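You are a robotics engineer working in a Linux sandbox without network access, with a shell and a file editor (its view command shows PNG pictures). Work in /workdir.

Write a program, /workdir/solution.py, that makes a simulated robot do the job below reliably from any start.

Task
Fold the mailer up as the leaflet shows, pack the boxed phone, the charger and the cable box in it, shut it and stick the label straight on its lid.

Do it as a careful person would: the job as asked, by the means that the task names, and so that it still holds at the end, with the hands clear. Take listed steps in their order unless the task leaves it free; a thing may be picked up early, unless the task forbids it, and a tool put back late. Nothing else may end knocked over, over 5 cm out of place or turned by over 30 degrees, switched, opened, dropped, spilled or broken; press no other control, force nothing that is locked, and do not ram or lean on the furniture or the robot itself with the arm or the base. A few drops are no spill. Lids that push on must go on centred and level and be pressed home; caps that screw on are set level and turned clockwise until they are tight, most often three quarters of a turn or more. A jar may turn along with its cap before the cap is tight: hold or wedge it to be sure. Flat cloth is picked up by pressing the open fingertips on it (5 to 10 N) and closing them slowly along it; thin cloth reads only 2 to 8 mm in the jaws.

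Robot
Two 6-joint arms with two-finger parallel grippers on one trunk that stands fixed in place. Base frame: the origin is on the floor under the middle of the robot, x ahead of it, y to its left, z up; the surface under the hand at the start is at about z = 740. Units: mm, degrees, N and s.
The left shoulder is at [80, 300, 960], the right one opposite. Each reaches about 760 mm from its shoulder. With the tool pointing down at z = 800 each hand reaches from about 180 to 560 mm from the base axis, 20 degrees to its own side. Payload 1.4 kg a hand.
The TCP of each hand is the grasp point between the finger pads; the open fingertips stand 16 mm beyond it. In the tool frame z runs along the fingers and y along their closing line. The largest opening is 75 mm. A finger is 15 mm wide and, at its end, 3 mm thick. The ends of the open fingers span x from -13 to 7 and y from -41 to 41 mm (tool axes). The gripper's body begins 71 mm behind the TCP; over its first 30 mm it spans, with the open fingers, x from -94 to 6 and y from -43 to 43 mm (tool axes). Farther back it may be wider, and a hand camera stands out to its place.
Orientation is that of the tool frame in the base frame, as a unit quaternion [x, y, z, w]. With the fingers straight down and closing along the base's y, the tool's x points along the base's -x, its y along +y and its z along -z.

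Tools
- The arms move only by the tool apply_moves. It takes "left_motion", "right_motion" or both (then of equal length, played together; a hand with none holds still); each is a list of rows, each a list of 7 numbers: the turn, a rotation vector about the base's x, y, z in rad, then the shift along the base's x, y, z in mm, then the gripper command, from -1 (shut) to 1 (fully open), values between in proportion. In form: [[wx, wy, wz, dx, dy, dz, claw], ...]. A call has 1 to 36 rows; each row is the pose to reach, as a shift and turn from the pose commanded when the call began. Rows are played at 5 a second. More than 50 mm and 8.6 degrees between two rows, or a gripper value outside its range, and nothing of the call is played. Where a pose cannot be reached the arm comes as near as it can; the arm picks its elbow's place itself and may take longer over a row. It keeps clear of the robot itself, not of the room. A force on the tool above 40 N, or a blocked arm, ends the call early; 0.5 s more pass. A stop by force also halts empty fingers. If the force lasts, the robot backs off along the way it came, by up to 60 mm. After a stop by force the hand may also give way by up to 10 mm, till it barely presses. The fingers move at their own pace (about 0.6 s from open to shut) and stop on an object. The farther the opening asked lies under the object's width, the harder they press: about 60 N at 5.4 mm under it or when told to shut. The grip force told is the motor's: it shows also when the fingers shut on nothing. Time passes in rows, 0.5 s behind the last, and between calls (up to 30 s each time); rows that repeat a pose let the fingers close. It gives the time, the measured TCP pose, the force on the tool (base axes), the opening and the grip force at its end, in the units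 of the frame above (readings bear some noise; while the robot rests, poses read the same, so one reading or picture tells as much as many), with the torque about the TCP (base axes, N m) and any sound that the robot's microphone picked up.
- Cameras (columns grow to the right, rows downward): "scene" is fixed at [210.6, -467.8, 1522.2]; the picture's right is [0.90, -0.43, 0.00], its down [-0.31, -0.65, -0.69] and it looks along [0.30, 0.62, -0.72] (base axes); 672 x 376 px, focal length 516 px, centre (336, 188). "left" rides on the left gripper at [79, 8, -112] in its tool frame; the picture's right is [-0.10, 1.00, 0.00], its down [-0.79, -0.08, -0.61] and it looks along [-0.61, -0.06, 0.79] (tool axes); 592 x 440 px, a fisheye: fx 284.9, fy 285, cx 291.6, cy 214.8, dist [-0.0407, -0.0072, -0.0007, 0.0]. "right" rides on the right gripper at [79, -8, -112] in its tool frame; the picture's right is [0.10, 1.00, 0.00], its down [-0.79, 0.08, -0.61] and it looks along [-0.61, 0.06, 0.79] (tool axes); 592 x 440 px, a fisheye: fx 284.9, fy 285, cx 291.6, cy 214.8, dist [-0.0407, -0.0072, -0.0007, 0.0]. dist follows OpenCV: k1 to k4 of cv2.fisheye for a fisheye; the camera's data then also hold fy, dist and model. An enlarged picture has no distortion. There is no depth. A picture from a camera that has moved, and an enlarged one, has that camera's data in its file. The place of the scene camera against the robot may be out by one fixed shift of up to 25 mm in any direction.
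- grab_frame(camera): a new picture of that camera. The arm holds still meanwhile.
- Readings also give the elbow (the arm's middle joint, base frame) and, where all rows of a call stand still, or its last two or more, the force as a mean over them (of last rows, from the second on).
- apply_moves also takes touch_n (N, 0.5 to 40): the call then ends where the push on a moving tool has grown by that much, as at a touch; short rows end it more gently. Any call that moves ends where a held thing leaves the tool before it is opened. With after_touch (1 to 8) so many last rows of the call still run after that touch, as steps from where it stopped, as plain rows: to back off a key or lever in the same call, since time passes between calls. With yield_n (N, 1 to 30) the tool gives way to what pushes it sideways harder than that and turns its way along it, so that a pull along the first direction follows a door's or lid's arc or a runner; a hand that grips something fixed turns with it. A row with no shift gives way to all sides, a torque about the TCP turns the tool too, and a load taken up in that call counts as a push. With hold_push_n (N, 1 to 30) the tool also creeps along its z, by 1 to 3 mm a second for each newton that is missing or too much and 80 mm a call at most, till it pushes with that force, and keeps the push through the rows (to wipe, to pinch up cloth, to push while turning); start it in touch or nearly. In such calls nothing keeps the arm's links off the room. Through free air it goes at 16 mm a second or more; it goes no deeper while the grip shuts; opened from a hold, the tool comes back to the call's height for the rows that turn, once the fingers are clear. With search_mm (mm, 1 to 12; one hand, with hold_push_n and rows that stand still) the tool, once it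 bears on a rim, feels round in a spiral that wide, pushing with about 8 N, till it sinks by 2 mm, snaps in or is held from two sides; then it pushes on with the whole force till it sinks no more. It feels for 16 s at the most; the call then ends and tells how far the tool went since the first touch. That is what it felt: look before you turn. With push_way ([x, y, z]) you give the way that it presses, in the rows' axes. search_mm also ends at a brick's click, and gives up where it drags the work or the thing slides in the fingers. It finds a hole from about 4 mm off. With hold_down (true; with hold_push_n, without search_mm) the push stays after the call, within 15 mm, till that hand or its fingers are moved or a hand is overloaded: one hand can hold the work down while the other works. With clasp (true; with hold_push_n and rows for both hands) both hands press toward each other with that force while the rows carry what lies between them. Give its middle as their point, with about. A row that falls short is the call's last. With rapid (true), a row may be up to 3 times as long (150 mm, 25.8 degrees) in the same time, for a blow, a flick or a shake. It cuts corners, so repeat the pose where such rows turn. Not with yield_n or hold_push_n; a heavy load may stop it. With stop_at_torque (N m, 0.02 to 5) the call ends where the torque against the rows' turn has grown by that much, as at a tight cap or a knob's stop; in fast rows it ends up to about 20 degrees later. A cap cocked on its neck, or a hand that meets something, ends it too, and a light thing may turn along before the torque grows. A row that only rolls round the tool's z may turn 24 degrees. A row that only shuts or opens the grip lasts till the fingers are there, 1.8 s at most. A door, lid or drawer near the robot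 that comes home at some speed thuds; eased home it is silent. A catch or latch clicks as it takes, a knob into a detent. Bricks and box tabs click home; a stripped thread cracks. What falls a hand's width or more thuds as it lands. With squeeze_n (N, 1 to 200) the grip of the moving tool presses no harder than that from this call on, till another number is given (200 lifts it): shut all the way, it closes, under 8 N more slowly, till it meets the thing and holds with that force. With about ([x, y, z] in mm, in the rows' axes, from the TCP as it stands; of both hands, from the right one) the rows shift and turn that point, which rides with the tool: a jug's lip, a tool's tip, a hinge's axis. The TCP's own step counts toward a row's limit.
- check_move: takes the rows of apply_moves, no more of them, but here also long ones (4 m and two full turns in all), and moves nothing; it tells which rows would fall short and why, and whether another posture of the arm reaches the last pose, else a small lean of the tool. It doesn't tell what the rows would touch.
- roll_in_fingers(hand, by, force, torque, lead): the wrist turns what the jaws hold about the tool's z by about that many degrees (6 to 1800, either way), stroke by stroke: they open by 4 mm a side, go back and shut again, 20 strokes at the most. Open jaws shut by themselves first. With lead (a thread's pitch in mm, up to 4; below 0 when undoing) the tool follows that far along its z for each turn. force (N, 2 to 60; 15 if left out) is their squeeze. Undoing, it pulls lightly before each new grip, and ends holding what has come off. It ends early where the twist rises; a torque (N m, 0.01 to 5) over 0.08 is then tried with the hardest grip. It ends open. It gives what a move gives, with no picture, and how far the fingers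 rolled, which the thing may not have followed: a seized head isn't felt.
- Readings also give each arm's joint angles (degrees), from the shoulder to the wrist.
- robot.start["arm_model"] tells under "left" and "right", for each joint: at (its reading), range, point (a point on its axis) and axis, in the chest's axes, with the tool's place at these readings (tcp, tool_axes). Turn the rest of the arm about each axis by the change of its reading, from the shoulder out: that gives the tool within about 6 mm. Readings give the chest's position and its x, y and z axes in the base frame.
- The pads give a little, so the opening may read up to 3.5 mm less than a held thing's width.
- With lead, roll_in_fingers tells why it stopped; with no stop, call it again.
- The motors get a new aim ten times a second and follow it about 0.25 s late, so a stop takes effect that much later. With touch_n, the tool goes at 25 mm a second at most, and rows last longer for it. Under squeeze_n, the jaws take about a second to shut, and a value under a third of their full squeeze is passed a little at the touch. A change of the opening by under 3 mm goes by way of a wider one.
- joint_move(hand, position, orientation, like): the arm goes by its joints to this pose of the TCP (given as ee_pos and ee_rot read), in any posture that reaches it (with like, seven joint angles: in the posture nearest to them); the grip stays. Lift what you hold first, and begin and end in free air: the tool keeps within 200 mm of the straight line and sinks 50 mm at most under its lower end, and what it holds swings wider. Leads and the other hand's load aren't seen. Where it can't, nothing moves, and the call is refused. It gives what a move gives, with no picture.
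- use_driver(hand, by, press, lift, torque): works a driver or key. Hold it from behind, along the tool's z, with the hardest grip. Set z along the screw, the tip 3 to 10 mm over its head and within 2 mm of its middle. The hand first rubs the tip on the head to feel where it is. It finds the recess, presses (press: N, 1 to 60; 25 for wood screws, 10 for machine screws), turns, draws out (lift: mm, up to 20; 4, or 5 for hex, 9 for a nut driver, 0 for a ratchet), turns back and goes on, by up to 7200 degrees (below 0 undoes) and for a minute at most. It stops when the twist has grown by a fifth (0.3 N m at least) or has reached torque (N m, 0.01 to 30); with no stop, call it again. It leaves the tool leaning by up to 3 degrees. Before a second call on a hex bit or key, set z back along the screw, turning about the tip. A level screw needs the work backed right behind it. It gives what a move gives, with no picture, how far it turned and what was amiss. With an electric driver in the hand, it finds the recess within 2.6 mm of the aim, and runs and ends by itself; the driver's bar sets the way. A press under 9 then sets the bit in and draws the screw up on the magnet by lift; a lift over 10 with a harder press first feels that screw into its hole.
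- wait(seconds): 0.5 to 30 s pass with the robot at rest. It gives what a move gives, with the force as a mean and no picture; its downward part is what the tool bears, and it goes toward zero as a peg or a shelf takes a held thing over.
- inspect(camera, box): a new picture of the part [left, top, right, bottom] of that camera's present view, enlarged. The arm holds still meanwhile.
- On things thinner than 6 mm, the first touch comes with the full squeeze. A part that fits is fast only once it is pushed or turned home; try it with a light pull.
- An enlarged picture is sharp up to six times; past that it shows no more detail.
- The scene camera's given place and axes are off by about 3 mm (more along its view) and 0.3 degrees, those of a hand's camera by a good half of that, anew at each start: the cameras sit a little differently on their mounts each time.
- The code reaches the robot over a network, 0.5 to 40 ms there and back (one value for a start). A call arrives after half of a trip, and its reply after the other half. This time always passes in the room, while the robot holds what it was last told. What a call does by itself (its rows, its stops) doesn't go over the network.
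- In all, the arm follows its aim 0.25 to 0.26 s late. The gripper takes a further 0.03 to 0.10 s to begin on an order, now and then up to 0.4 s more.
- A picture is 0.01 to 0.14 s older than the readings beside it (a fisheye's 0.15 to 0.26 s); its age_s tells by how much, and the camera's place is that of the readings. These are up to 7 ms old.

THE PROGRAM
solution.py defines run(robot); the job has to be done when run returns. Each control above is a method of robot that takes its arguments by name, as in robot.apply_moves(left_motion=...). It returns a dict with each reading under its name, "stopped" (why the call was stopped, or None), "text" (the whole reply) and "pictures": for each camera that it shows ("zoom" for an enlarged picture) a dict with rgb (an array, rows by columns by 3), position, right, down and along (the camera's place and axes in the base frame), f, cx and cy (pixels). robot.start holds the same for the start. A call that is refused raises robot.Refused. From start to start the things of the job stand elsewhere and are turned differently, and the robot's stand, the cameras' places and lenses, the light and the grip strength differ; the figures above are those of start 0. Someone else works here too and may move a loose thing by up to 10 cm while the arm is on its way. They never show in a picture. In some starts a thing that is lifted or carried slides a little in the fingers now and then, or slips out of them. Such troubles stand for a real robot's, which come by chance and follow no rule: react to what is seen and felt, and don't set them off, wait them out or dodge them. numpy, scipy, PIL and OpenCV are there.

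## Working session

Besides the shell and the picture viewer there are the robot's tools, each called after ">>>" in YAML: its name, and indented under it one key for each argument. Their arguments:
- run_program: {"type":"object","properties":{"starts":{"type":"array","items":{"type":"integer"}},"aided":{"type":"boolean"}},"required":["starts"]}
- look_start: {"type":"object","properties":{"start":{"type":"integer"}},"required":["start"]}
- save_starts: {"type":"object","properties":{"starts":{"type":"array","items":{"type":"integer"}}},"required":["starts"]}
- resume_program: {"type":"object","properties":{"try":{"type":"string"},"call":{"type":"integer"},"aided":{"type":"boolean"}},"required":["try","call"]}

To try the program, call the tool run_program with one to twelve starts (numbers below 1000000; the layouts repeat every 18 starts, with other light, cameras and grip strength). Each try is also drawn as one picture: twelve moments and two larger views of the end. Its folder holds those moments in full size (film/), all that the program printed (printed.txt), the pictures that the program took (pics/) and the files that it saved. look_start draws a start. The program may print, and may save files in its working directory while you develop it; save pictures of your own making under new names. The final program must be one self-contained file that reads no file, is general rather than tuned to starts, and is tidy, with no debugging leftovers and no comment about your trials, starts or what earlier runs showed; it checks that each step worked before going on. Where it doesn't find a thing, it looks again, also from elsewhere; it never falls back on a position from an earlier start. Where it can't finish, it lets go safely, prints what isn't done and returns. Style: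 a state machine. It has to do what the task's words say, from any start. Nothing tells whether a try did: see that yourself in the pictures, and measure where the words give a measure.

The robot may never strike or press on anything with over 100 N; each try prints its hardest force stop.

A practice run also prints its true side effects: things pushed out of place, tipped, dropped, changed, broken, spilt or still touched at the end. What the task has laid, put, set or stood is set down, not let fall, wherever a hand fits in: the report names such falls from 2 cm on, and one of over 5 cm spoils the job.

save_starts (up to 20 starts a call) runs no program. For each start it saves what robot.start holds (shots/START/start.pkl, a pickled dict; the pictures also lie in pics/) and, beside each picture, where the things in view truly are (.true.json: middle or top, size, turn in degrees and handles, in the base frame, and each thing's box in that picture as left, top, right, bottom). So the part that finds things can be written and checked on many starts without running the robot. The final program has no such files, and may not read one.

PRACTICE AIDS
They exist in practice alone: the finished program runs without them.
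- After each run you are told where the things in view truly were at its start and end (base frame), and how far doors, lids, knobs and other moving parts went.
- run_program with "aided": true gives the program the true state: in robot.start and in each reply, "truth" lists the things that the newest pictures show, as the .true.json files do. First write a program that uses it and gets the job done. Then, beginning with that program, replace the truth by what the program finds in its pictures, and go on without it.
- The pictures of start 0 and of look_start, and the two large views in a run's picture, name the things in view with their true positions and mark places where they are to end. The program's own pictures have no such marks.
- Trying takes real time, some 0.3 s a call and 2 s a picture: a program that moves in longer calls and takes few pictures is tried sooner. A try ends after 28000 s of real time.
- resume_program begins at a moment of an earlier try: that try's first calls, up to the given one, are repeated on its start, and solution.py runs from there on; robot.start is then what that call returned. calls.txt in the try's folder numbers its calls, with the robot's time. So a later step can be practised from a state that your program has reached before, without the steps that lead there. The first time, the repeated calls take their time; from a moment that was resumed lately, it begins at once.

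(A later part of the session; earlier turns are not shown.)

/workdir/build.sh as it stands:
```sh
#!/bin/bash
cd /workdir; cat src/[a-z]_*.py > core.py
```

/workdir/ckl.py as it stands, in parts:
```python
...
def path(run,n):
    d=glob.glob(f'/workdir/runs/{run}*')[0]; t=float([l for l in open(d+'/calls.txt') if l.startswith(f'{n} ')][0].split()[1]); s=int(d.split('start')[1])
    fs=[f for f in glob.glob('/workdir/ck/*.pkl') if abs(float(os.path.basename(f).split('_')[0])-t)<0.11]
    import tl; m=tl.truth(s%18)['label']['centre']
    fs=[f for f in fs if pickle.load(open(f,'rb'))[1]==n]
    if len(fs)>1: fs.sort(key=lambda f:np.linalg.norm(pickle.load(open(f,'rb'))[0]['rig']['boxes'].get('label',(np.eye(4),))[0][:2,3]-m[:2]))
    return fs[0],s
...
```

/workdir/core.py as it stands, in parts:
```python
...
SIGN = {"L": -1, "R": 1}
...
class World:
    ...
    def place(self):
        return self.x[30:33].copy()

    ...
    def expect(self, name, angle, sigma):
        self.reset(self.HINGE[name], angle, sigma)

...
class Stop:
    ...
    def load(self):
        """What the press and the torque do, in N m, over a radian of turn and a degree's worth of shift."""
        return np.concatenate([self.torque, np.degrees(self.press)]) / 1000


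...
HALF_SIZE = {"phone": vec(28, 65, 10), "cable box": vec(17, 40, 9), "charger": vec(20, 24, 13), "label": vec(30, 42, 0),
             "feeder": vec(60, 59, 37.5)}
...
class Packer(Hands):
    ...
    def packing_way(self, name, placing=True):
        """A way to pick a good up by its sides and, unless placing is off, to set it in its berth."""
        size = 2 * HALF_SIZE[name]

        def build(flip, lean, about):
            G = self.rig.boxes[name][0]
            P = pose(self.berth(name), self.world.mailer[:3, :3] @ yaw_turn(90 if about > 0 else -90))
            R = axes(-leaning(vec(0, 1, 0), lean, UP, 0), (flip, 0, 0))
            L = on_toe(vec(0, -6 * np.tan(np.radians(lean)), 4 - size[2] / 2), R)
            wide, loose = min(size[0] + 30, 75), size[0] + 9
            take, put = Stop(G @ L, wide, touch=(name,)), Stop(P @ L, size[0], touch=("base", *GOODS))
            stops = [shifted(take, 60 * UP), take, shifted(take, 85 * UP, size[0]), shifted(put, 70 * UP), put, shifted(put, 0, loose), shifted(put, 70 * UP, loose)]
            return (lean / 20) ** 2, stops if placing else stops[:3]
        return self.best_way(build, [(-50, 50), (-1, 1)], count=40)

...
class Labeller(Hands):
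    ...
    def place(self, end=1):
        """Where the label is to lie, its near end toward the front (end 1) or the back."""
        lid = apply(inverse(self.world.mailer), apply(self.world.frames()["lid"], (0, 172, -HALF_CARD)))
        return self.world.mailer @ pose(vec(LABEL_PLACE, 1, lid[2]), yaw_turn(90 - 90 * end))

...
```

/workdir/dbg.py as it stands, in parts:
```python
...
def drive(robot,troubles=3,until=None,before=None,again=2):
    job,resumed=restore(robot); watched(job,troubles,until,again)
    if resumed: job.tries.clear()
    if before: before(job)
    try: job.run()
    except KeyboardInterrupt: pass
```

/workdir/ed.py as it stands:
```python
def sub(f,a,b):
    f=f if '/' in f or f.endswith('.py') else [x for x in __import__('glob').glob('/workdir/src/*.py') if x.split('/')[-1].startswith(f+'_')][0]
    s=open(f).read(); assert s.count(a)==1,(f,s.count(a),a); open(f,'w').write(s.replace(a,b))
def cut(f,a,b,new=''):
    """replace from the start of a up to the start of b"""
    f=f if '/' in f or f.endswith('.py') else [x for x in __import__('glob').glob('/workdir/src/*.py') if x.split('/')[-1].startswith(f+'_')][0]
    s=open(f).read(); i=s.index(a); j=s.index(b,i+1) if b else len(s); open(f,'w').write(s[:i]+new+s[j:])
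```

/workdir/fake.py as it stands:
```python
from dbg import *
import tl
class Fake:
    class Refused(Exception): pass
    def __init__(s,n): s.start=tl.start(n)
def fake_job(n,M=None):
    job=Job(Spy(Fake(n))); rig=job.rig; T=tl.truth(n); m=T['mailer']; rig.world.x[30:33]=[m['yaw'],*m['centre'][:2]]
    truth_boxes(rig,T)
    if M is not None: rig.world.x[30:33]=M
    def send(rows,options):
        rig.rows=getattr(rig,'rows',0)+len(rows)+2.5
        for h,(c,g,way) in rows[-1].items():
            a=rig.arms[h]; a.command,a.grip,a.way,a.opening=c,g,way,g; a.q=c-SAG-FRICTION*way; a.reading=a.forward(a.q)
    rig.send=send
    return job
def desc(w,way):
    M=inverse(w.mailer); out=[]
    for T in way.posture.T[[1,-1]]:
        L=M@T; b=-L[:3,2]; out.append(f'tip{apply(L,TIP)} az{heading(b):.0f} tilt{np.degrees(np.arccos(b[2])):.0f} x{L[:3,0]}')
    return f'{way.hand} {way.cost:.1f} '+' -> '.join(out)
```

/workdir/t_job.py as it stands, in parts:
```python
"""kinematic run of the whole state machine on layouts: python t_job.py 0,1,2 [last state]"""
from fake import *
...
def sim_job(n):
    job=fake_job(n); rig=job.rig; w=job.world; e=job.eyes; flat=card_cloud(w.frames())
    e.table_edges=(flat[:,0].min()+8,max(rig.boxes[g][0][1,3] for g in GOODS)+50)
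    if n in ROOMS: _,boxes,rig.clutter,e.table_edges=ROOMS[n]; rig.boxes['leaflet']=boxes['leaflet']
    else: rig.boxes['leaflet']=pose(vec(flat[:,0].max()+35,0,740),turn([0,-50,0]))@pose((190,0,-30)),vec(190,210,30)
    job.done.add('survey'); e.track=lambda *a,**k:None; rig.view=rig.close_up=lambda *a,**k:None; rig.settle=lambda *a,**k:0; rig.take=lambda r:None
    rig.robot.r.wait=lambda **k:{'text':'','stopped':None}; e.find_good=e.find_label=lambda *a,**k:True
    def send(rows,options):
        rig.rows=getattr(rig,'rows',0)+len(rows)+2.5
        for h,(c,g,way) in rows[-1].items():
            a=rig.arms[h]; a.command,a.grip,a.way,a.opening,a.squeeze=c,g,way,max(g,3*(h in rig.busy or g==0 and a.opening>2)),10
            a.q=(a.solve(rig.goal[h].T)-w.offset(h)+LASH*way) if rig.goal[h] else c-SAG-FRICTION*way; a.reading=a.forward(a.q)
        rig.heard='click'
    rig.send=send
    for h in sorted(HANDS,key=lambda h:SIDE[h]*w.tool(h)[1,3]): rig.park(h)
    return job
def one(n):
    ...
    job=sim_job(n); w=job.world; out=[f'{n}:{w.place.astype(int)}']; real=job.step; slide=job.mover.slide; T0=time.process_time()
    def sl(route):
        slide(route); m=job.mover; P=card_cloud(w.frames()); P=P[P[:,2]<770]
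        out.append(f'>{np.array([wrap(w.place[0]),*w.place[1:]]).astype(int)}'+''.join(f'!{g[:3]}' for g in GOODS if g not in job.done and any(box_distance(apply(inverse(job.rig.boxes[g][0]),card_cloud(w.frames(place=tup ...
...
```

```bash
cd /workdir && cat src/f_eyes.py && cat src/i_shut.py
```

```text
# ---------------------------------------------------------------- finding things

LENS = vec(79, 0, -112)                             # a hand's camera in its tool frame
LENS_AXIS = vec(-0.61, 0, 0.79)
CLEAR_SIGHT = unit(vec(-0.33, 0, 1))                # the way it looks past the fingers
HALF_SIZE = {"phone": vec(28, 65, 10), "cable box": vec(17, 40, 9), "charger": vec(20, 24, 13), "label": vec(30, 42, 0),
             "feeder": vec(60, 59, 37.5)}
GOODS = ("phone", "charger", "cable box")


def looking(eye, target, up=(-1, 0, 0)):
    """Tool pose from which the camera at eye sees a target past the fingers, with the picture's top toward up."""
    sight = unit(target - eye)
    return tip_at(eye, axes(sight, cross(sight, vec(*up))) @ axes(CLEAR_SIGHT, (0, 1, 0)).T, LENS)


def tinted(name, red, blue, light):
    """How well pixels fit a thing, by the logarithms of their redness, blueness and brightness against the table's."""
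    if name == "table":
        return ramp(np.hypot(red, blue), 0.14, 0.09) * ramp(light, 0.6, 0.4)
    if name == "phone":
        return ramp(blue - 0.3 * red, 0.08, 0.3)
    if name == "cable box":
        return ramp(red + blue, -0.25, -0.65) * ramp(red, 0.05, -0.05) * ramp(light, -0.15, 0.15)
    if name == "charger":
        return ramp(red, 0.53, 0.68) * ramp(blue, -0.35, -0.5)
    neutral = ramp(np.hypot(red - 0.16, blue + 0.19), 0.2, 0.12)
    return neutral * (ramp(light, 0.4, 0.85) if name == "label" else ramp(light, 0.45, 0.3))


def match(values, outline, place, levels):
    """Move a place (yaw, x, y), in ever finer steps, to where values(P) falls most from within outline(place) to
    beyond it. levels give the step and span of the shift and of the turn. Returns the place, that fall and the share
    of the outline that is in sight."""
    for step, span, turn_step, turn_span in levels:
        grid = np.arange(-span, span + 0.01, step)
        shifts = np.stack(np.meshgrid(grid, grid, [0.0]), -1).reshape(-1, 1, 3)
        found = []
        for yaw in place[0] + np.arange(-turn_span, turn_span + 0.01, turn_step):
            Q, X = outline(yaw, *place[1:])
            fall = values(Q - max(step, 1.5) * X + shifts) - values(Q + max(step, 1.5) * X + shifts)
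            k = np.argmax(np.nansum(fall, 1))
            found.append((np.nansum(fall[k]) / len(Q), np.isfinite(fall[k]).mean(), vec(yaw, *(place[1:] + shifts[k, 0, :2]))))
        score, seen, place = max(found, key=lambda item: item[0])
    return place, score, seen


def box_outline(half, foot, eye):
    """The outline that a box standing at the height foot shows from eye."""
    X = np.repeat(vec((1, 0, 0), (0, 1, 0), (-1, 0, 0), (0, -1, 0)), 8, 0)
    Q = (X + cross(UP, X) * np.tile(np.linspace(-0.85, 0.85, 8), 4)[:, None]) * half

    def outline(yaw, x, y):
        R = yaw_turn(yaw)
        P, out = Q @ R.T + (x, y, foot), X @ R.T
        return P + np.outer(((eye - P) * out).sum(1) < 0, 2 * half[2] * UP), out
    return outline


class Eyes:
    """Finds the mailer and the things round it, and follows the mailer's shape."""

    # Where the left hand's camera goes to look round, and what it looks at; the right hand mirrors it.
    LOOKOUTS = [((230, 170, 1120), (400, 90, 740)), ((290, 280, 1100), (520, 300, 740)), ((250, 290, 1080), (300, 300, 740))]

    def __init__(self, rig):
        self.rig, self.world = rig, rig.world
        self.table_colour = {}
        self.table_edges = None                             # x of the near one, y of the left one

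    def reader(self, view, name):
        """What tells for points how well a view shows a thing's colour there; nan where they are hidden."""
        colour, shown = view.colour + 3, view.maps[..., 3] > 0
        if name == "mailer":
            image = view.maps[..., 2]
        else:
            r, g, b = colour.transpose(2, 0, 1)
            table = shown & (b > 1.25 * r) & (b > 1.08 * g) & (b < 1.9 * r) & (b > 35)
            if table.mean() > 0.08 or view.camera not in self.table_colour:
                self.table_colour[view.camera] = np.median(colour[table if table.any() else shown], 0)
            r, g, b = np.log(colour / self.table_colour[view.camera]).transpose(2, 0, 1)
            image = tinted(name, r - g, b - g, g)
            if name in HALF_SIZE:
                image = cv2.morphologyEx(image, cv2.MORPH_CLOSE, np.ones((5, 5), np.uint8))
        pic, image = self.world.pic(view), np.where(shown, image, np.nan).astype(np.float32)

        def values(P):
            px = project(P.reshape(-1, 3), pic).astype(np.float32).reshape(*P.shape[:2], 2)
            return cv2.remap(image, px[..., 0], px[..., 1], cv2.INTER_LINEAR, borderValue=np.nan)
        return values

    def look_round(self, aside=0.0):
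        """Pictures of the whole table, from places that lie up to so many millimetres from the usual ones."""
        rig, views = self.rig, []
        for eye, target in self.LOOKOUTS:
            eye = eye + aside * rig.rng.uniform((-0.3, -0.3, -1), (1, 1, 0))
            stops = {hand: [Stop(looking(eye * (1, SIDE[hand], 1), vec(*target) * (1, SIDE[hand], 1)))] for hand in HANDS}
            if views:
                rig.move(220, **stops)
            else:
                for hand in sorted(HANDS, key=lambda hand: SIDE[hand] * self.world.tool(hand)[1, 3]):
                    rig.travel(hand, stops[hand])
            views += [rig.view(hand) for hand in HANDS]
        return views + [rig.view("scene")]

    def seek_mailer(self, view, place, span, turn_span):
        """Where a view shows the mailer, in the shape that it has, within these spans of a place; how clearly."""
        world, eye = self.world, self.world.pic(view)["position"]
        shape = panel_frames(np.eye(4), world.angles)

        def outline(*place):
            M = standing(place, world.table + HALF_CARD)
            _, Q, X, kind = visible_edges({name: M @ F for name, F in shape.items()}, eye)
            pick = np.flatnonzero(kind == AGAINST_ROOM)
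            pick = pick[np.linspace(0, len(pick) - 1, 70).astype(int)]
            return Q[pick], X[pick]
        levels = [(16, span, 8, turn_span), (6, 18, 3, 6), (2.5, 5, 1, 2)]
        return match(self.reader(view, "mailer"), outline, place, levels)[:2]

    def find_blank(self, views):
        """Find the flat blank in the pictures of a look round, and set the cameras right by it."""
        world, (*by_hand, scene) = self.world, views[:2] + views[-1:]
        found = [self.seek_mailer(view, vec(0, 400, 0), 224, 176) for view in (scene, *by_hand)]
        world.x[30:33], clearness = max(found, key=lambda item: item[1] + 0.1 * (item is found[0]))
        if clearness < 0.3:
            raise Trouble("the blank is not to be seen")
        for view in by_hand:
            world.aim(view, 10)
        world.fit(by_hand, (12, 8, 5, 3, 2, 2))
        self.calibrate()
        world.x[27:29] += (world.place - self.seek_mailer(scene, world.place, 48, 8)[0])[1:]
        found, sought = world.fit([scene])
        if found.sum() < 0.5 * sought.sum() + 30:
            raise Trouble("the pictures do not agree on the blank")
        for view in views[:-1]:
            view.rest[:] = 0
            world.aim(view, 2)

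    def calibrate(self):
        """Look at the blank from close by, in postures like those of the work."""
        centre = np.clip(apply(self.world.mailer, (0, 30, 0)) + (10, 0, 0), (300, -40, 0), (440, 60, 0))
        for tilt, roll, at in ((25, 50, (0, 120, 870)), (20, -40, (-40, 115, 860)), (30, 0, (20, 95, 850))):
            self.rig.move(200, **{hand: [Stop(pose(centre + vec(*at) * (1, s, 1), yaw_turn(-35 * s) @ turn((0, -tilt, 0)) @ yaw_turn(roll * s) @ DOWN))]
                                  for hand, s in SIDE.items()})
            views = [self.rig.view(hand) for hand in HANDS]
            for view in views:
                self.world.aim(view, 3)
            self.world.fit(views)

    def spot(self, views, name, foot, near=(480, 0), radius=620):
        """The pose of one of the goods or of the label, lying at the height foot within radius of near; None if no view shows it."""
        half, found = HALF_SIZE[name], []
        grid = TABLE_GRID + (foot + half[2]) * UP
        for view in views:
            values, eye = self.reader(view, name), self.world.pic(view)["position"]
            image = np.nan_to_num(values(grid)) * (np.linalg.norm(grid[..., :2] - near, axis=-1) < radius + half[1])
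            image *= np.linalg.norm((grid - eye)[..., :2], axis=-1) < 1.6 * (eye[2] - foot)
            _, _, stats, middles = cv2.connectedComponentsWithStats((image > 0.5).astype(np.uint8))
            for area, middle in zip(stats[1:, 4] * CELL ** 2 / (4 * half[0] * half[1]), middles[1:]):
                if 0.3 < area < 2.4:
                    start = vec(0, *(grid[0, 0, :2] + CELL * middle[::-1]))
                    levels = [(4, 24, 10, 90), (1.5, 4.5, 3, 9), (0.5, 1.5, 0.75, 2.25)]
                    place, fall, seen = match(values, box_outline(half, foot, eye), start, levels)
                    if seen > 0.5 and fall > 0.3 * seen:
                        found.append((fall * (1.5 - np.linalg.norm(eye - vec(*place[1:], foot)) / 2000), place))
        return standing(max(found, key=lambda item: item[0])[1], foot + half[2]) if found else None

    def find_good(self, views, name, near=(480, 0), radius=620):
        """Find one of the goods, at the height of whatever it lies on."""
        others = {other: box for other, box in self.rig.boxes.items() if other != name}
        foot = self.world.footing(vec(*near, 0), others) if radius < 200 else self.world.table
        G = self.spot(views, name, foot, near, radius)
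        if G is not None and abs(self.world.footing(G[:3, 3], others) - foot) > 5:
            G = self.spot(views, name, self.world.footing(G[:3, 3], others), G[:2, 3], 40)
        if G is not None:
            self.rig.boxes[name] = G, HALF_SIZE[name]
        return G is not None

    def held_label(self, view, L):
        """Where a view shows the label that should hang in the fingers at L; None if it does not."""
        half, values = HALF_SIZE["label"], self.reader(view, "label")
        Q = vec(*[(s * half[0], y, 0) for s in (1, -1) for y in range(-24, 40, 6)], *[(x, half[1], 0) for x in range(-24, 25, 8)])
        X = np.where(Q[:, 1:2] < half[1], np.sign(Q) * (1, 0, 0), (0, 1, 0))
        place, fall, seen = match(lambda P: values(apply(L, P)), lambda *place: (apply(standing(place, 0), Q), X @ yaw_turn(place[0]).T),
                                  vec(0, 0, 0), [(3, 21, 4, 28), (1, 3, 1.5, 4.5), (0.5, 1, 0.5, 1.5)])
        return L @ standing(place, 0) if seen > 0.4 and fall > 0.45 * seen else None

    def find_label(self, views, **where):
        """Find the label, and its feeder under the end that is stuck on."""
        L = self.spot(views, "label", self.world.table + 2 * HALF_SIZE["feeder"][2], **where)
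        if L is None:
            return False
        beside = np.array([[(x, s * y, 0) for x in (-45, 45) for y in (40, 60, 80)] for s in (1, -1)])
        dark = np.nansum([self.reader(view, "feeder")(apply(L, beside)) for view in views], (0, 2))
        L = L @ pose((0, 0, 0), yaw_turn(180 * (dark[1] > dark[0])))
        self.rig.boxes["label"] = L, HALF_SIZE["label"] + UP
        self.rig.boxes["feeder"] = L @ pose((0, 41, -HALF_SIZE["feeder"][2])), HALF_SIZE["feeder"]
        return True

    def find_room(self, views):
        """Find the table's edges, the leaflet and whatever else stands about, by where the views show the bare table."""
        boxes, table = self.rig.boxes, self.world.table
        readers = [self.reader(view, "table") for view in views]

        def bare(height):
            shown = [cv2.erode((np.nan_to_num(values(TABLE_GRID + (table + height) * UP)) > 0.5).astype(np.uint8), np.ones((2, 2), np.uint8))
                     for values in readers]
            return np.max(shown, 0)
        blank = np.zeros(TABLE_GRID.shape[:2], np.uint8)
        for name, F in self.world.frames().items():
            cv2.fillPoly(blank, [cells(apply(F, np.insert(PANELS[name]["poly"], 2, 0, 1))).round().astype(np.int32)], 1)
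        _, parts, stats, _ = cv2.connectedComponentsWithStats(bare(0) | cv2.dilate(blank, np.ones((3, 3), np.uint8)))
        taken = (parts != 1 + np.argmax(stats[1:, 4])).astype(np.float32)
        x, y = TABLE_GRID[..., 0], TABLE_GRID[..., 1]
        self.table_edges = x[np.argmax(taken[:, 70:170].mean(1) < 0.6), 0], y[0, np.flatnonzero(taken[40:120].mean(0) < 0.6)[-1]]

        def foot(yaw, x, y):
            Q = np.array([(0, v, 0) for v in range(-190, 191, 20)] + [(u, v, 0) for u in (15, 35, 55) for v in (-205, 205)], float)
            return apply(standing((yaw, x, y), 0), Q), np.where(Q[:, :1] == 0, (-1, 0, 0), np.sign(Q) * (0, 1, 0)) @ yaw_turn(yaw).T
        place = match(lambda P: on_map(taken, P), foot, vec(0, 690, 0), [(12, 168, 4, 28), (5, 15, 1.5, 4.5)])[0]
        boxes["leaflet"] = standing(place, table) @ pose((0, 0, 0), turn((0, -50, 0))) @ pose((190, 0, -30)), vec(190, 210, 30)
        unknown = (x > self.table_edges[0] + 15) & (y < self.table_edges[1] - 15) & (x < min(place[1], 700))
        unknown &= cv2.dilate(blank, np.ones((9, 9), np.uint8)) == 0
        for G, half in boxes.values():
            unknown &= box_distance(apply(inverse(G), TABLE_GRID + (table + 10) * UP), 0, half) > 28
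        self.rig.clutter = []
        for height, top in ((0, 50), (60, 135)):
            unknown &= bare(height) == 0
            solid = cv2.morphologyEx(unknown.astype(np.uint8), cv2.MORPH_OPEN, np.ones((3, 3), np.uint8))
            self.rig.clutter.append((table + top, np.minimum(CELL * cv2.distanceTransform(1 - solid, cv2.DIST_L2, 5), 999)))

    def track(self, views, moved=(1, 3), **ranges):
        """Bring the mailer's place and shape up to date from views. It may have turned and shifted by about moved, and the
        hinges named lie within their ranges. If the views do not fit then, it is sought farther away."""
        world = self.world
        x, P = world.x.copy(), world.P.copy()
        for span, turn_span in ((0, 0), (32, 8), (112, 40), (208, 176)):
            if span < min(3 * moved[1] - 20, 100):
                continue
            world.x, world.P = x.copy(), P.copy()
            for view in views:
                view.rest[:] = 0
            if span:
                world.x[30:33] = max((self.seek_mailer(view, world.place, span, turn_span) for view in views), key=lambda item: item[1])[0]
            world.loosen(*((2, 6) if span else moved))
            for name in HINGES:
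                world.P[World.HINGE[name], World.HINGE[name]] += 1.5 ** 2 * (abs(world.angles[name]) > 5)
            world.scan(views, ranges)
            found, sought = world.fit(views)
            if found.sum() > 0.55 * sought.sum():
                return
        world.x, world.P = x, P
        raise Trouble("the mailer is not where or as it should be")

    def blindness(self, posture, other, hinges):
        """How badly the camera of a posture shows the angles of these hinges, past its own gripper and the other one."""
        T, frames = posture.T[0], self.world.frames()
        eye = apply(T, LENS)
        panel, Q, X, kind = visible_edges(frames, eye, [NAMES.index(name) for name in hinges])
        sight = (Q - eye) / np.linalg.norm(Q - eye, axis=1)[:, None] ** 2
        seen = (units(sight) @ T[:3, :3] @ LENS_AXIS > 0.75) * np.where(kind == AGAINST_ROOM, 1, 0.4)
        for gripper, reach in ((posture, units(sight)[:, None] * np.arange(50, 160, 18)[:, None]), (other, (Q - eye)[:, None] * np.arange(0.3, 1, 0.1)[:, None])):
            seen = seen * (gripper.distance((eye + reach).reshape(-1, 3)).reshape(reach.shape[:2]).min(1) > 8)
        cost = 0
        for name in hinges:
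            point, axis = hinge_line(frames, name)
            told = ((cross(axis, Q - point) * X).sum(1) * np.linalg.norm(sight, axis=1)) ** 2 @ (seen * (panel == NAMES.index(name)))
            cost += 0.3 / (told + 0.03)
        return cost

    def lookout(self, target, hands=HANDS, hinges=(), steep=False):
        """The picture of a hand, with shut fingers, that has gone to where its camera has a good view of a point and of
        these hinges; a steep one looks into the box."""
        rig, clouds, found = self.rig, {}, []
        for hand in hands:
            other, now = rig.posture(OTHER[hand]), self.world.tool(hand)

            def cost(x, hand=hand, other=other, now=now):
                eye = target + x[3] * unit(vec(x[0], x[1] * SIDE[hand], 1))
                stop = Stop(looking(eye, target, polar(180 + x[2] * SIDE[hand])))
                rated, posture = rig.rate(hand, [stop], clouds)
                rated += shortfall(posture.from_arm(other), 25, 60) * (1 if OTHER[hand] in rig.busy else 0.03) + gap(now, stop.T)[0] / 150
                rated += self.blindness(posture, other, hinges) if hinges and rated < PROHIBITIVE else 10 * len(hinges)
                slant = (x[:2] - (-0.12, 0)) / 0.15 if steep else (x[:2] - (-0.4, 0.6)) / 0.45
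                return rated + slant @ slant + (x[2] / 70) ** 2, (hand, stop)
            found.append(search(cost, [(-1.1, 0.4), (-0.5, 1.3), (-90, 60), (260, 340)], rig.rng, 32)[:2])
        rated, (hand, stop) = min(found, key=lambda item: item[0])
        if rated >= PROHIBITIVE:
            raise Trouble("there is no place to look from")
        rig.travel(hand, [stop])
        return rig.view(hand)

    def review(self, moved=(3, 10), hands=HANDS, **ranges):
        """Look at the whole mailer with a hand's camera and the scene camera."""
        rig, frames = self.rig, self.world.frames()
        middle = apply(self.world.mailer, (0, 60, 40))
        target = np.mean([middle] + [card_cloud(frames, set(NAMES) - set(ranges)).mean(0)] * bool(ranges), 0)
        self.track([self.lookout(target, hands, list(ranges)), rig.close_up(middle, 190)], moved, **ranges)

# ---------------------------------------------------------------- shutting

class Closer(Folder):
    """The handgrips that fold the lid's wings and flap and shut the mailer."""

    def clamp_plan(self, bend=None):
        """What holds the open lid by its flap. With bend, it goes on to fold the flap so far, the lid leaning back."""
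        world = self.world

        def build(flip, u, lean):
            def stop(lid, flap, grip=0):
                shape = {"lid": lid, "flap": flap}
                frames = world.frames(**shape)
                T = frames["flap"] @ tip_at(vec(u, 246, 0), axes((np.tan(np.radians(lean)), -1, 0), flip * UP))
                (crease, axis), moment = hinge_line(frames, "flap"), crease_moment("flap", 0, flap)
                force, arm = frames["lid"][:3, :3] @ vec(0, -6, -moment / 100), crease - apply(T, TIP)
                return Stop(T, grip, force, shape, ("lid", "flap"), axis * moment + cross(arm - axis * (arm @ axis), force))
            shut = stop(-12, 102 - world.angles["back"])
            round_it = Stop(shut.T, 70, touch=shut.touch)
            stops = [shifted(round_it, 55), round_it, shut]
            if bend:
                loose = stop(-15, crease_rest(bend) + 4)
                loose = Stop(loose.T, 30, shape=loose.shape, touch=loose.touch)
                stops += [stop(*step) for step in ((-20, 40), (-25, 62), (-25, 84), (-25, bend))] + [loose, shifted(loose, 60)]
            return (u / 40) ** 2 + (lean / 30) ** 2, stops
        return build, [(-45, 45), (-42, 42)]

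    def bend(self, way, seconds):
        rig, hand = self.rig, way.hand
        *stops, loose, clear = way.build()[3:]
        rig.make_room(hand, stops)
        rig.go(hand, stops, 60)
        self.pause(seconds)
        rig.go(hand, [shifted(stops[-2], 0), shifted(loose, 0, 0), loose, clear], 90)
        rig.busy.discard(hand)
        self.holding = None
        for name, angle in loose.shape.items():
            self.world.expect(name, angle, 8)

    def wing_plan(self, end):
        s = SIGN[end]
        return self.push_plan("wing" + end, "wing" + end, ((134.8 * s, 170), (134.8 * s, 198)), 143, 16)

    # Tucking in: the angle of the lid from the table behind, the flap's, and the hand's lean toward the front.
    TUCK = [(90, 70, 0), (107, 78, 0), (122, 90, 0), (133, 106, 5), (143, 119, 19), (152, 121, 28), (160, 116, 30)]

    def tuck_plan(self):
        """What shuts the lid: one fingertip draws it down by the flap till the other comes to lie on it; the two bend
        the flap between them and guide it in behind the front wall, and the second presses the lid home."""
        world = self.world

        def build(flip, u, high, low):
            M, wall, stops = world.mailer, world.angles["back"], []

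            def orientation(lid, lean):
                aside = np.interp(lid, (95, 135), (high, low))
                return turn(M[:3, 0] * lean) @ axes(-leaning(M[:3, 0], aside, UP, 0), flip * M[:3, 1])

            def stop(lid, flap, lean):
                shape = {"back": max(wall, 88), "lid": lid - max(wall, 88), "flap": flap} if stops else {}
                frames, R = world.frames(**shape), orientation(lid, lean)
                p, normal = apply(frames["flap"], (u, 259, -HALF_CARD)), frames["lid"][:3, 2]
                grip = (apply(frames["lid"], (u, 200, -HALF_CARD)) - p) @ normal / (flip * R[:, 1] @ normal) if lid > 120 else 44
                press = np.interp(lid, (60, 120), (1, 3)) * -UP + np.interp(lid, (115, 145), (0, 3.5)) * M[:3, 1]
                return Stop(on_toe(p, R, -flip * grip / 2), grip, press, shape, ("lid", "flap", "front"))

            def on_lid(lid, flap, v, force):
                shape = {"back": 90, "lid": lid - 90, "flap": flap}
                T = on_toe(apply(world.frames(**shape)["lid"], (u, v, -HALF_CARD)), orientation(lid, 0), flip * 30)
                return Stop(T, 60, -force * UP, shape, ("lid", "flap", "front"))
            for step in [(wall + world.angles["lid"], world.angles["flap"], 0)] + self.TUCK:
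                stops.append(stop(*step))
            stops += [on_lid(165, 100, 198, 3), on_lid(172, 95, 202, 4), on_lid(181, 90, 205, 8)]
            return (u / 30) ** 2 + (high / 40) ** 2 + (low / 15) ** 2, [shifted(stops[0], 45), shifted(stops[0], 10)] + stops + [shifted(stops[-1], 70)]
        return build, [(-30, 30), (-45, 45), (-35, 35)]

    def backstop_way(self, work):
        """A way to stand shut fingers on the table behind the mailer, in line with the push of a way of work."""
        M = self.world.mailer
        line, shape = apply(inverse(M), apply(work.stops[-5].T, TIP))[0], work.stops[0].shape

        def build(flip, u, aside, behind, roll):
            M = self.world.mailer
            R = axes(-leaning(M[:3, 0], aside, M[:3, 1], behind), flip * polar(roll))
            down = Stop(on_toe(apply(M, (line + u, 61, -HALF_CARD)), R), 0, -self.HOLD_FORCE * UP, shape, ("back", "base"))
            low = apply(inverse(M) @ down.T, GRIPPER_AT[:16])
            cost = shortfall((low[TIPS:, 1] - 0.06 * low[TIPS:, 2]).min() - low[:TIPS, 1].min(), -2, 2)
            down.T[:3, 3] += M[:3, 1] * (55 - low[:TIPS, 1].min())
            behind_it = shifted(down, 17 * M[:3, 1] + 8 * UP)
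            return cost + (u / 12) ** 2, [shifted(behind_it, 70), behind_it, down]
        return self.best_way(build, [(-20, 20), (-58, 58), (0, 35), (-90, 90)], [OTHER[work.hand]],
                             lambda way: self.crowding(work, way), 120)

    def back_up(self, way):
        above, behind, down = way.build()
        self.rig.travel(way.hand, [above, behind, down])
        self.rig.go(way.hand, [behind], 90)
        self.land(way.hand, down)
        self.grasped(way.hand)

    def draw_lid(self, way):
        """Draw the lid forward and keep it there, which leaves room behind the mailer."""
        above, ready, *stops = way.build()[:5]
        self.rig.go(way.hand, [ready, shifted(stops[0], 0)] + stops[1:], 60)
        for name, angle in stops[-1].shape.items():
            self.world.expect(name, angle, 8)
        self.rig.busy.add(way.hand)

    def tuck(self, way):
        rig, hand = self.rig, way.hand
        *stops, clear = way.build()[5:]
        self.steer(hand, stops[:-3], 8)
        rig.go(hand, stops[-3:], 40)
        self.pause(6)
        rig.go(hand, [shifted(stops[-1], 0), shifted(stops[-1], 15 * UP)], 20)
        rig.go(hand, [clear], 90)
        rig.busy.discard(hand)
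        for name, angle in clear.shape.items():
            self.world.expect(name, angle, 4)
```

```bash
cd /workdir && export OMP_NUM_THREADS=1 && cp -r src old/src_0915 && python - <<'E'
from ed import *
sub('t_job.py',"e.find_good=e.find_label=lambda *a,**k:True","""e.find_good=e.find_label=lambda *a,**k:True; e.held_label=lambda v,L:L; e.spot=lambda *a,**k:job.labeller.place(1)
    take=job.packer.take
    def tk(way,name):
        rig.width=2*HALF_SIZE[name][0]; take(way,name); rig.width=0
    job.packer.take=tk""")
sub('t_job.py',"max(g,3*(h in rig.busy or g==0 and a.opening>2)),10","max(g,3*(h in rig.busy or g==0 and a.opening>2),getattr(rig,'width',0),2*a.load[1][0] if a.load else 0),10")
sub('t_job.py',"rig.view=rig.close_up=lambda *a,**k:None","rig.view=rig.close_up=lambda *a,**k:1")
E
timeout 500 python t_job.py "[8,16]"
```

```text
8:[-93 422 51] >[-53 362 51] lift_flap(7) raise_back(3) >[-93 392 51] lift_front(3) crimp_back(3) raise_front(12) make_sideR(17) make_sideL(18) FAIL ('pack', 'phone') (''.join(s)+f'({time.process_time()-t:.0f})') ~~~~~~~~~~~~~~~~~^^^^^^^^ File "/workdir/core.py", line 2775, in pack rig.travel(way.hand, [shifted(stop, 0, 0) for stop in way.build()[3:5]]) ~~~~~~~~~^^ File "/workdir/core.py", line 1591, in <lambda> way = Way(hand, lambda: build(flip, *x)[1], stops, posture, own + rated) ~~~~~^^^^^^^^^^ File "/workdir/core.py", line 2020, in build G = self.rig.boxes[name][0] ~~~~~~~~~~~~~~^^^^^^ KeyError: 'phone' cpu65
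16:[-100 467 133] >[-170 437 193] lift_flap(15) raise_back(4) >[-120 452 118] >[-90 392 58] lift_front(5) crimp_back(2) raise_front(4) make_sideL(18) make_sideR(20) packphone(1) FAIL ('pack', 'phone') (''.join(s)+f'({time.process_time()-t:.0f})') ~~~~~~~~~~~~~~~~~^^^^^^^^ File "/workdir/core.py", line 2775, in pack rig.travel(way.hand, [shifted(stop, 0, 0) for stop in way.build()[3:5]]) ~~~~~~~~~^^ File "/workdir/core.py", line 1591, in <lambda> way = Way(hand, lambda: build(flip, *x)[1], stops, posture, own + rated) ~~~~~^^^^^^^^^^ File "/workdir/core.py", line 2020, in build G = self.rig.boxes[name][0] ~~~~~~~~~~~~~~^^^^^^ KeyError: 'phone' cpu73
```

```bash
cd /workdir && export OMP_NUM_THREADS=1 && python - <<'E'
from ed import *
sub('h',"""        size = 2 * HALF_SIZE[name]

        def build(flip, lean, about):
            G = self.rig.boxes[name][0]
""","""        size, planned = 2 * HALF_SIZE[name], self.rig.boxes[name]

        def build(flip, lean, about):
            G = self.rig.boxes.get(name, planned)[0]
""")
sub('t_job.py',"    def sl(route):","""    if os.environ.get('FOLDED'):
        w.x[30:33]=-90,380,np.clip(w.place[2],-60,60); job.done|={'L','R'}
        for k,v in dict(front=88,back=88,lid=-15,flap=9).items(): w.expect(k,v,1)
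        for e in SIGN:
            for k,v in (('outer',90),('top',80),('inner',100),('front ear',88),('back ear',88)): w.expect(k+e,v,1)
    def sl(route):""")
E
./build.sh; FOLDED=1 timeout 500 python t_job.py "[8,16,2,9]"
```

```text
8:[-93 422 51] packphone(2) packphone(0) packcharger(1) packcharger(0) packcable box(2) packcable box(0) fold_wingL(3) fold_wingR(3) shut(2) stick_label(6) smooth_label(3) cpu23
16:[-100 467 133] packphone(1) packphone(3) packphone(0) packcharger(2) packcharger(0) FAIL ('pack', 'cable box') there is no place with room for this cpu8
2:[-125 395 84] packphone(2) packphone(0) packcharger(1) packcharger(0) >[-90 395 30] packcable box(4) packcable box(0) fold_wingL(3) fold_wingR(3) shut(3) stick_label(5) smooth_label(2) cpu26
9:[69 514 127] packphone(1) packphone(0) packcharger(2) packcharger(0) packcable box(1) packcable box(2) packcable box(0) fold_wingL(3) fold_wingR(3) shut(2) stick_label(2) smooth_label(2) cpu21
```

```bash
cd /workdir && cat > solution.py <<'E'
import sys; sys.path.insert(0,'/workdir')
from dbg import *
def run(robot):
    drive(robot,3,again=4)
E
```

```text
(no output)
```

>>> resume_program:
  try: "086_start8"
  call: 362
  aided: true

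```text
start 8: the program ran to its end; ended at 984 s after 140 calls; force stops 0; side effects: none; picture: runs/087_start8/film.png
truly, at the start (base frame, mm): mailer middle [422.0, 51.0, 741.0], turned -93.0 degrees; boxed phone middle [392.0, 347.0, 750.0], turned 111.0 degrees; mailer inside top [426.0, 51.0, 743.0], turned -93.0 degrees; charger middle [522.0, 318.0, 753.0], turned -114.0 degrees; cable box middle [656.0, 274.0, 749.0], turned 95.0 degrees; label middle [496.0, -229.0, 815.0], turned -87.0 degrees; mailer right front ear middle [330.0, -62.0, 741.0], turned to -0.0 degrees (shut 90.0, open 0.0); mailer front wall middle [336.0, 56.0, 741.0], turned to 0.0 degrees (shut 90.0, open 0.0); mailer right outer wall middle [415.0, -75.0, 741.0], turned to -0.0 degrees (shut 90.0, open 0.0); mailer right wall top middle [413.0, -108.0, 741.0], turned to 0.0 degrees (shut 90.0, open 0.0); mailer right inner wall middle [411.0, -140.0, 741.0], turned to 0.0 degrees (shut 90.0, open 0.0); mailer left front ear middle [344.0, 174.0, 741.0], turned to -0.0 degrees (shut 90.0, open 0.0); mailer left inner wall middle [433.0, 242.0, 741.0], turned to 0.0 degrees (shut 90.0, open 0.0); mailer left wall top middle [431.0, 209.0, 741.0], turned to 0.0 degrees (shut 90.0, open 0.0); mailer left outer wall middle [430.0, 177.0, 741.0], turned to -0.0 degrees (shut 90.0, open 0.0); mailer right back ear middle [501.0, -72.0, 741.0], turned to 0.0 degrees (shut 90.0, open 0.0)
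truly, at the end (base frame, mm): mailer middle [378.0, 35.0, 741.0], turned -94.0 degrees; boxed phone middle [376.0, 40.0, 753.0], turned -6.0 degrees; mailer inside top [382.0, 34.0, 743.0], turned -94.0 degrees; charger middle [380.0, 97.0, 776.0], turned 176.0 degrees; cable box middle [375.0, 21.0, 772.0], turned -6.0 degrees; label middle [496.0, -229.0, 815.0], turned -87.0 degrees; mailer right lid wing middle [439.0, -56.0, 861.0], turned to 86.5 degrees (shut 90.0, open 0.0); mailer tuck flap middle [472.0, 28.0, 924.0], turned to 59.6 degrees (shut 90.0, open 0.0); mailer left lid wing middle [451.0, 116.0, 861.0], turned to 86.5 degrees (shut 90.0, open 0.0); mailer lid middle [465.0, 29.0, 851.0], turned to -16.9 degrees (shut 90.0, open 0.0); mailer right wall top middle [372.0, -58.0, 801.0], turned to 77.9 degrees (shut 90.0, open 0.0); mailer right back ear middle [407.0, -61.0, 772.0], turned to 89.5 degrees (shut 90.0, open 0.0); mailer right inner wall middle [372.0, -55.0, 773.0], turned to 101.2 degrees (shut 90.0, open 0.0); mailer right outer wall middle [372.0, -62.0, 771.0], turned to 89.6 degrees (shut 90.0, open 0.0); mailer left wall top middle [385.0, 128.0, 801.0], turned to 80.2 degrees (shut 90.0, open 0.0); mailer right front ear middle [339.0, -56.0, 771.0], turned to 89.5 degrees (shut 90.0, open 0.0)
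truly, parts that move: mailer right front ear turns from 90 (shut) to 0 (open) degrees: -0 at the start, -22 to 150.4 on the way, 89.5 at the end; mailer front wall turns from 90 (shut) to 0 (open) degrees: 0 at the start, 0 to 144.3 on the way, 87.2 at the end; mailer right outer wall turns from 90 (shut) to 0 (open) degrees: -0 at the start, -0 to 90.4 on the way, 89.6 at the end; mailer right wall top turns from 90 (shut) to 0 (open) degrees: 0 at the start, 0 to 97 on the way, 77.9 at the end; mailer right inner wall turns from 90 (shut) to 0 (open) degrees: 0 at the start, 0 to 109.8 on the way, 101.2 at the end; mailer left front ear turns from 90 (shut) to 0 (open) degrees: -0 at the start, -22 to 153.7 on the way, 89.5 at the end; mailer left inner wall turns from 90 (shut) to 0 (open) degrees: 0 at the start, 0 to 111.6 on the way, 99 at the end; mailer left wall top turns from 90 (shut) to 0 (open) degrees: 0 at the start, 0 to 94.8 on the way, 80.2 at the end
 FAILED 166/408 d[-0 -3 2] feR:61!90 topR:96!78 innerR:91!101 innerL:92!99 topL:89!80
pack phone: the mailer is not where or as it should be
pack phone: feR=90 front=87 outerR=90 topR=78 innerR=101 feL=90 innerL=99 topL=80 outerL=90 beR=90 beL=90 back=86 lid=-17 flap=11 m-92,377,32 d[-0 -3 3] feR:61!90 topR:95!78 innerR:95!101 innerL:92!99 topL:88!80 CK380 t749 c5
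pack phone: feR=90 front=87 outerR=90 topR=78 innerR=101 feL=90 innerL=99 topL=80 outerL=90 beR=90 beL=90 back=86 lid=-17 flap=11 m-92,377,32 d[-0 -3 3] feR:61!90 topR:95!78 innerR:95!101 innerL:92!99 topL:88!80 CK383 t756 c6
pack charger: feR=90 front=87 outerR=90 topR=78 innerR=101 feL=90 innerL=99 topL=80 outerL=90 beR=90 beL=90 back=86 lid=-17 flap=11 m-92,377,32 d[-0 -3 3] feR:62!90 topR:93!78 innerL:92!99 topL:90!80 CK402 t788 c7
pack charger: feR=90 front=87 outerR=90 topR=78 innerR=101 feL=90 innerL=99 topL=80 outerL=90 beR=90 beL=90 back=86 lid=-17 flap=11 m-92,377,32 d[-0 -3 3] feR:62!90 topR:93!78 innerL:92!99 topL:90!80 CK405 t794 c7
pack cable box: feR=90 front=87 outerR=90 topR=78 innerR=101 feL=90 innerL=99 topL=80 outerL=90 beR=90 beL=90 back=86 lid=-17 flap=11 m-93,377,32 d[1 -3 2] feR:62!90 topR:92!78 innerL:92!99 topL:89!80 CK428 t836 c10
pack cable box: feR=90 front=87 outerR=90 topR=78 innerR=101 feL=90 innerL=99 topL=80 outerL=90 beR=90 beL=90 back=86 lid=-17 flap=11 m-93,377,32 d[1 -3 2] feR:62!90 topR:92!78 innerL:92!99 topL:89!80 CK431 t841 c10
fold_wing L: feR=90 front=87 outerR=90 topR=78 innerR=101 feL=90 innerL=99 topL=80 outerL=90 beR=90 beL=90 back=86 wingL=87 lid=-16 flap=17 m-91,380,31 d[0 -4 2] feR:68!90 topR:90!78 innerL:92!99 topL:89!80 beL:85!90 CK460 t895 c14
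  track 468 FAILED 73/437 d[1 -1 0] feR:69!90 topR:89!78 feL:85!90 innerL:92!99 topL:89!80 beL:85!90 flap:16!23
fold_wing R: the mailer is not where or as it should be
fold_wing R: feR=90 front=87 outerR=90 topR=78 innerR=101 feL=90 innerL=99 topL=80 outerL=90 beR=90 beL=90 back=86 wingL=87 lid=-17 flap=17 m-92,378,33 d[-0 -3 1] feR:70!90 topR:88!78 feL:85!90 innerL:92!99 topL:89!80 beL:84!90 CK474 t930 c20
  track 501 FAILED 461/860 d[1 -3 -1] feR:70!90 topR:87!78 feL:84!90 innerL:92!99 topL:90!80 beL:84!90
look: the mailer is not where or as it should be
fold_wing R: feR=90 front=87 outerR=90 topR=78 innerR=101 feL=90 innerL=99 topL=80 outerL=90 beR=90 beL=90 back=86 wingL=86 lid=-17 wingR=86 flap=60 m-94,378,35 d[1 -3 -1] feR:70!90 topR:87!78 feL:84!90 innerL:92!99 topL:90!80 beL:84!90 CK502 t984 c27
```

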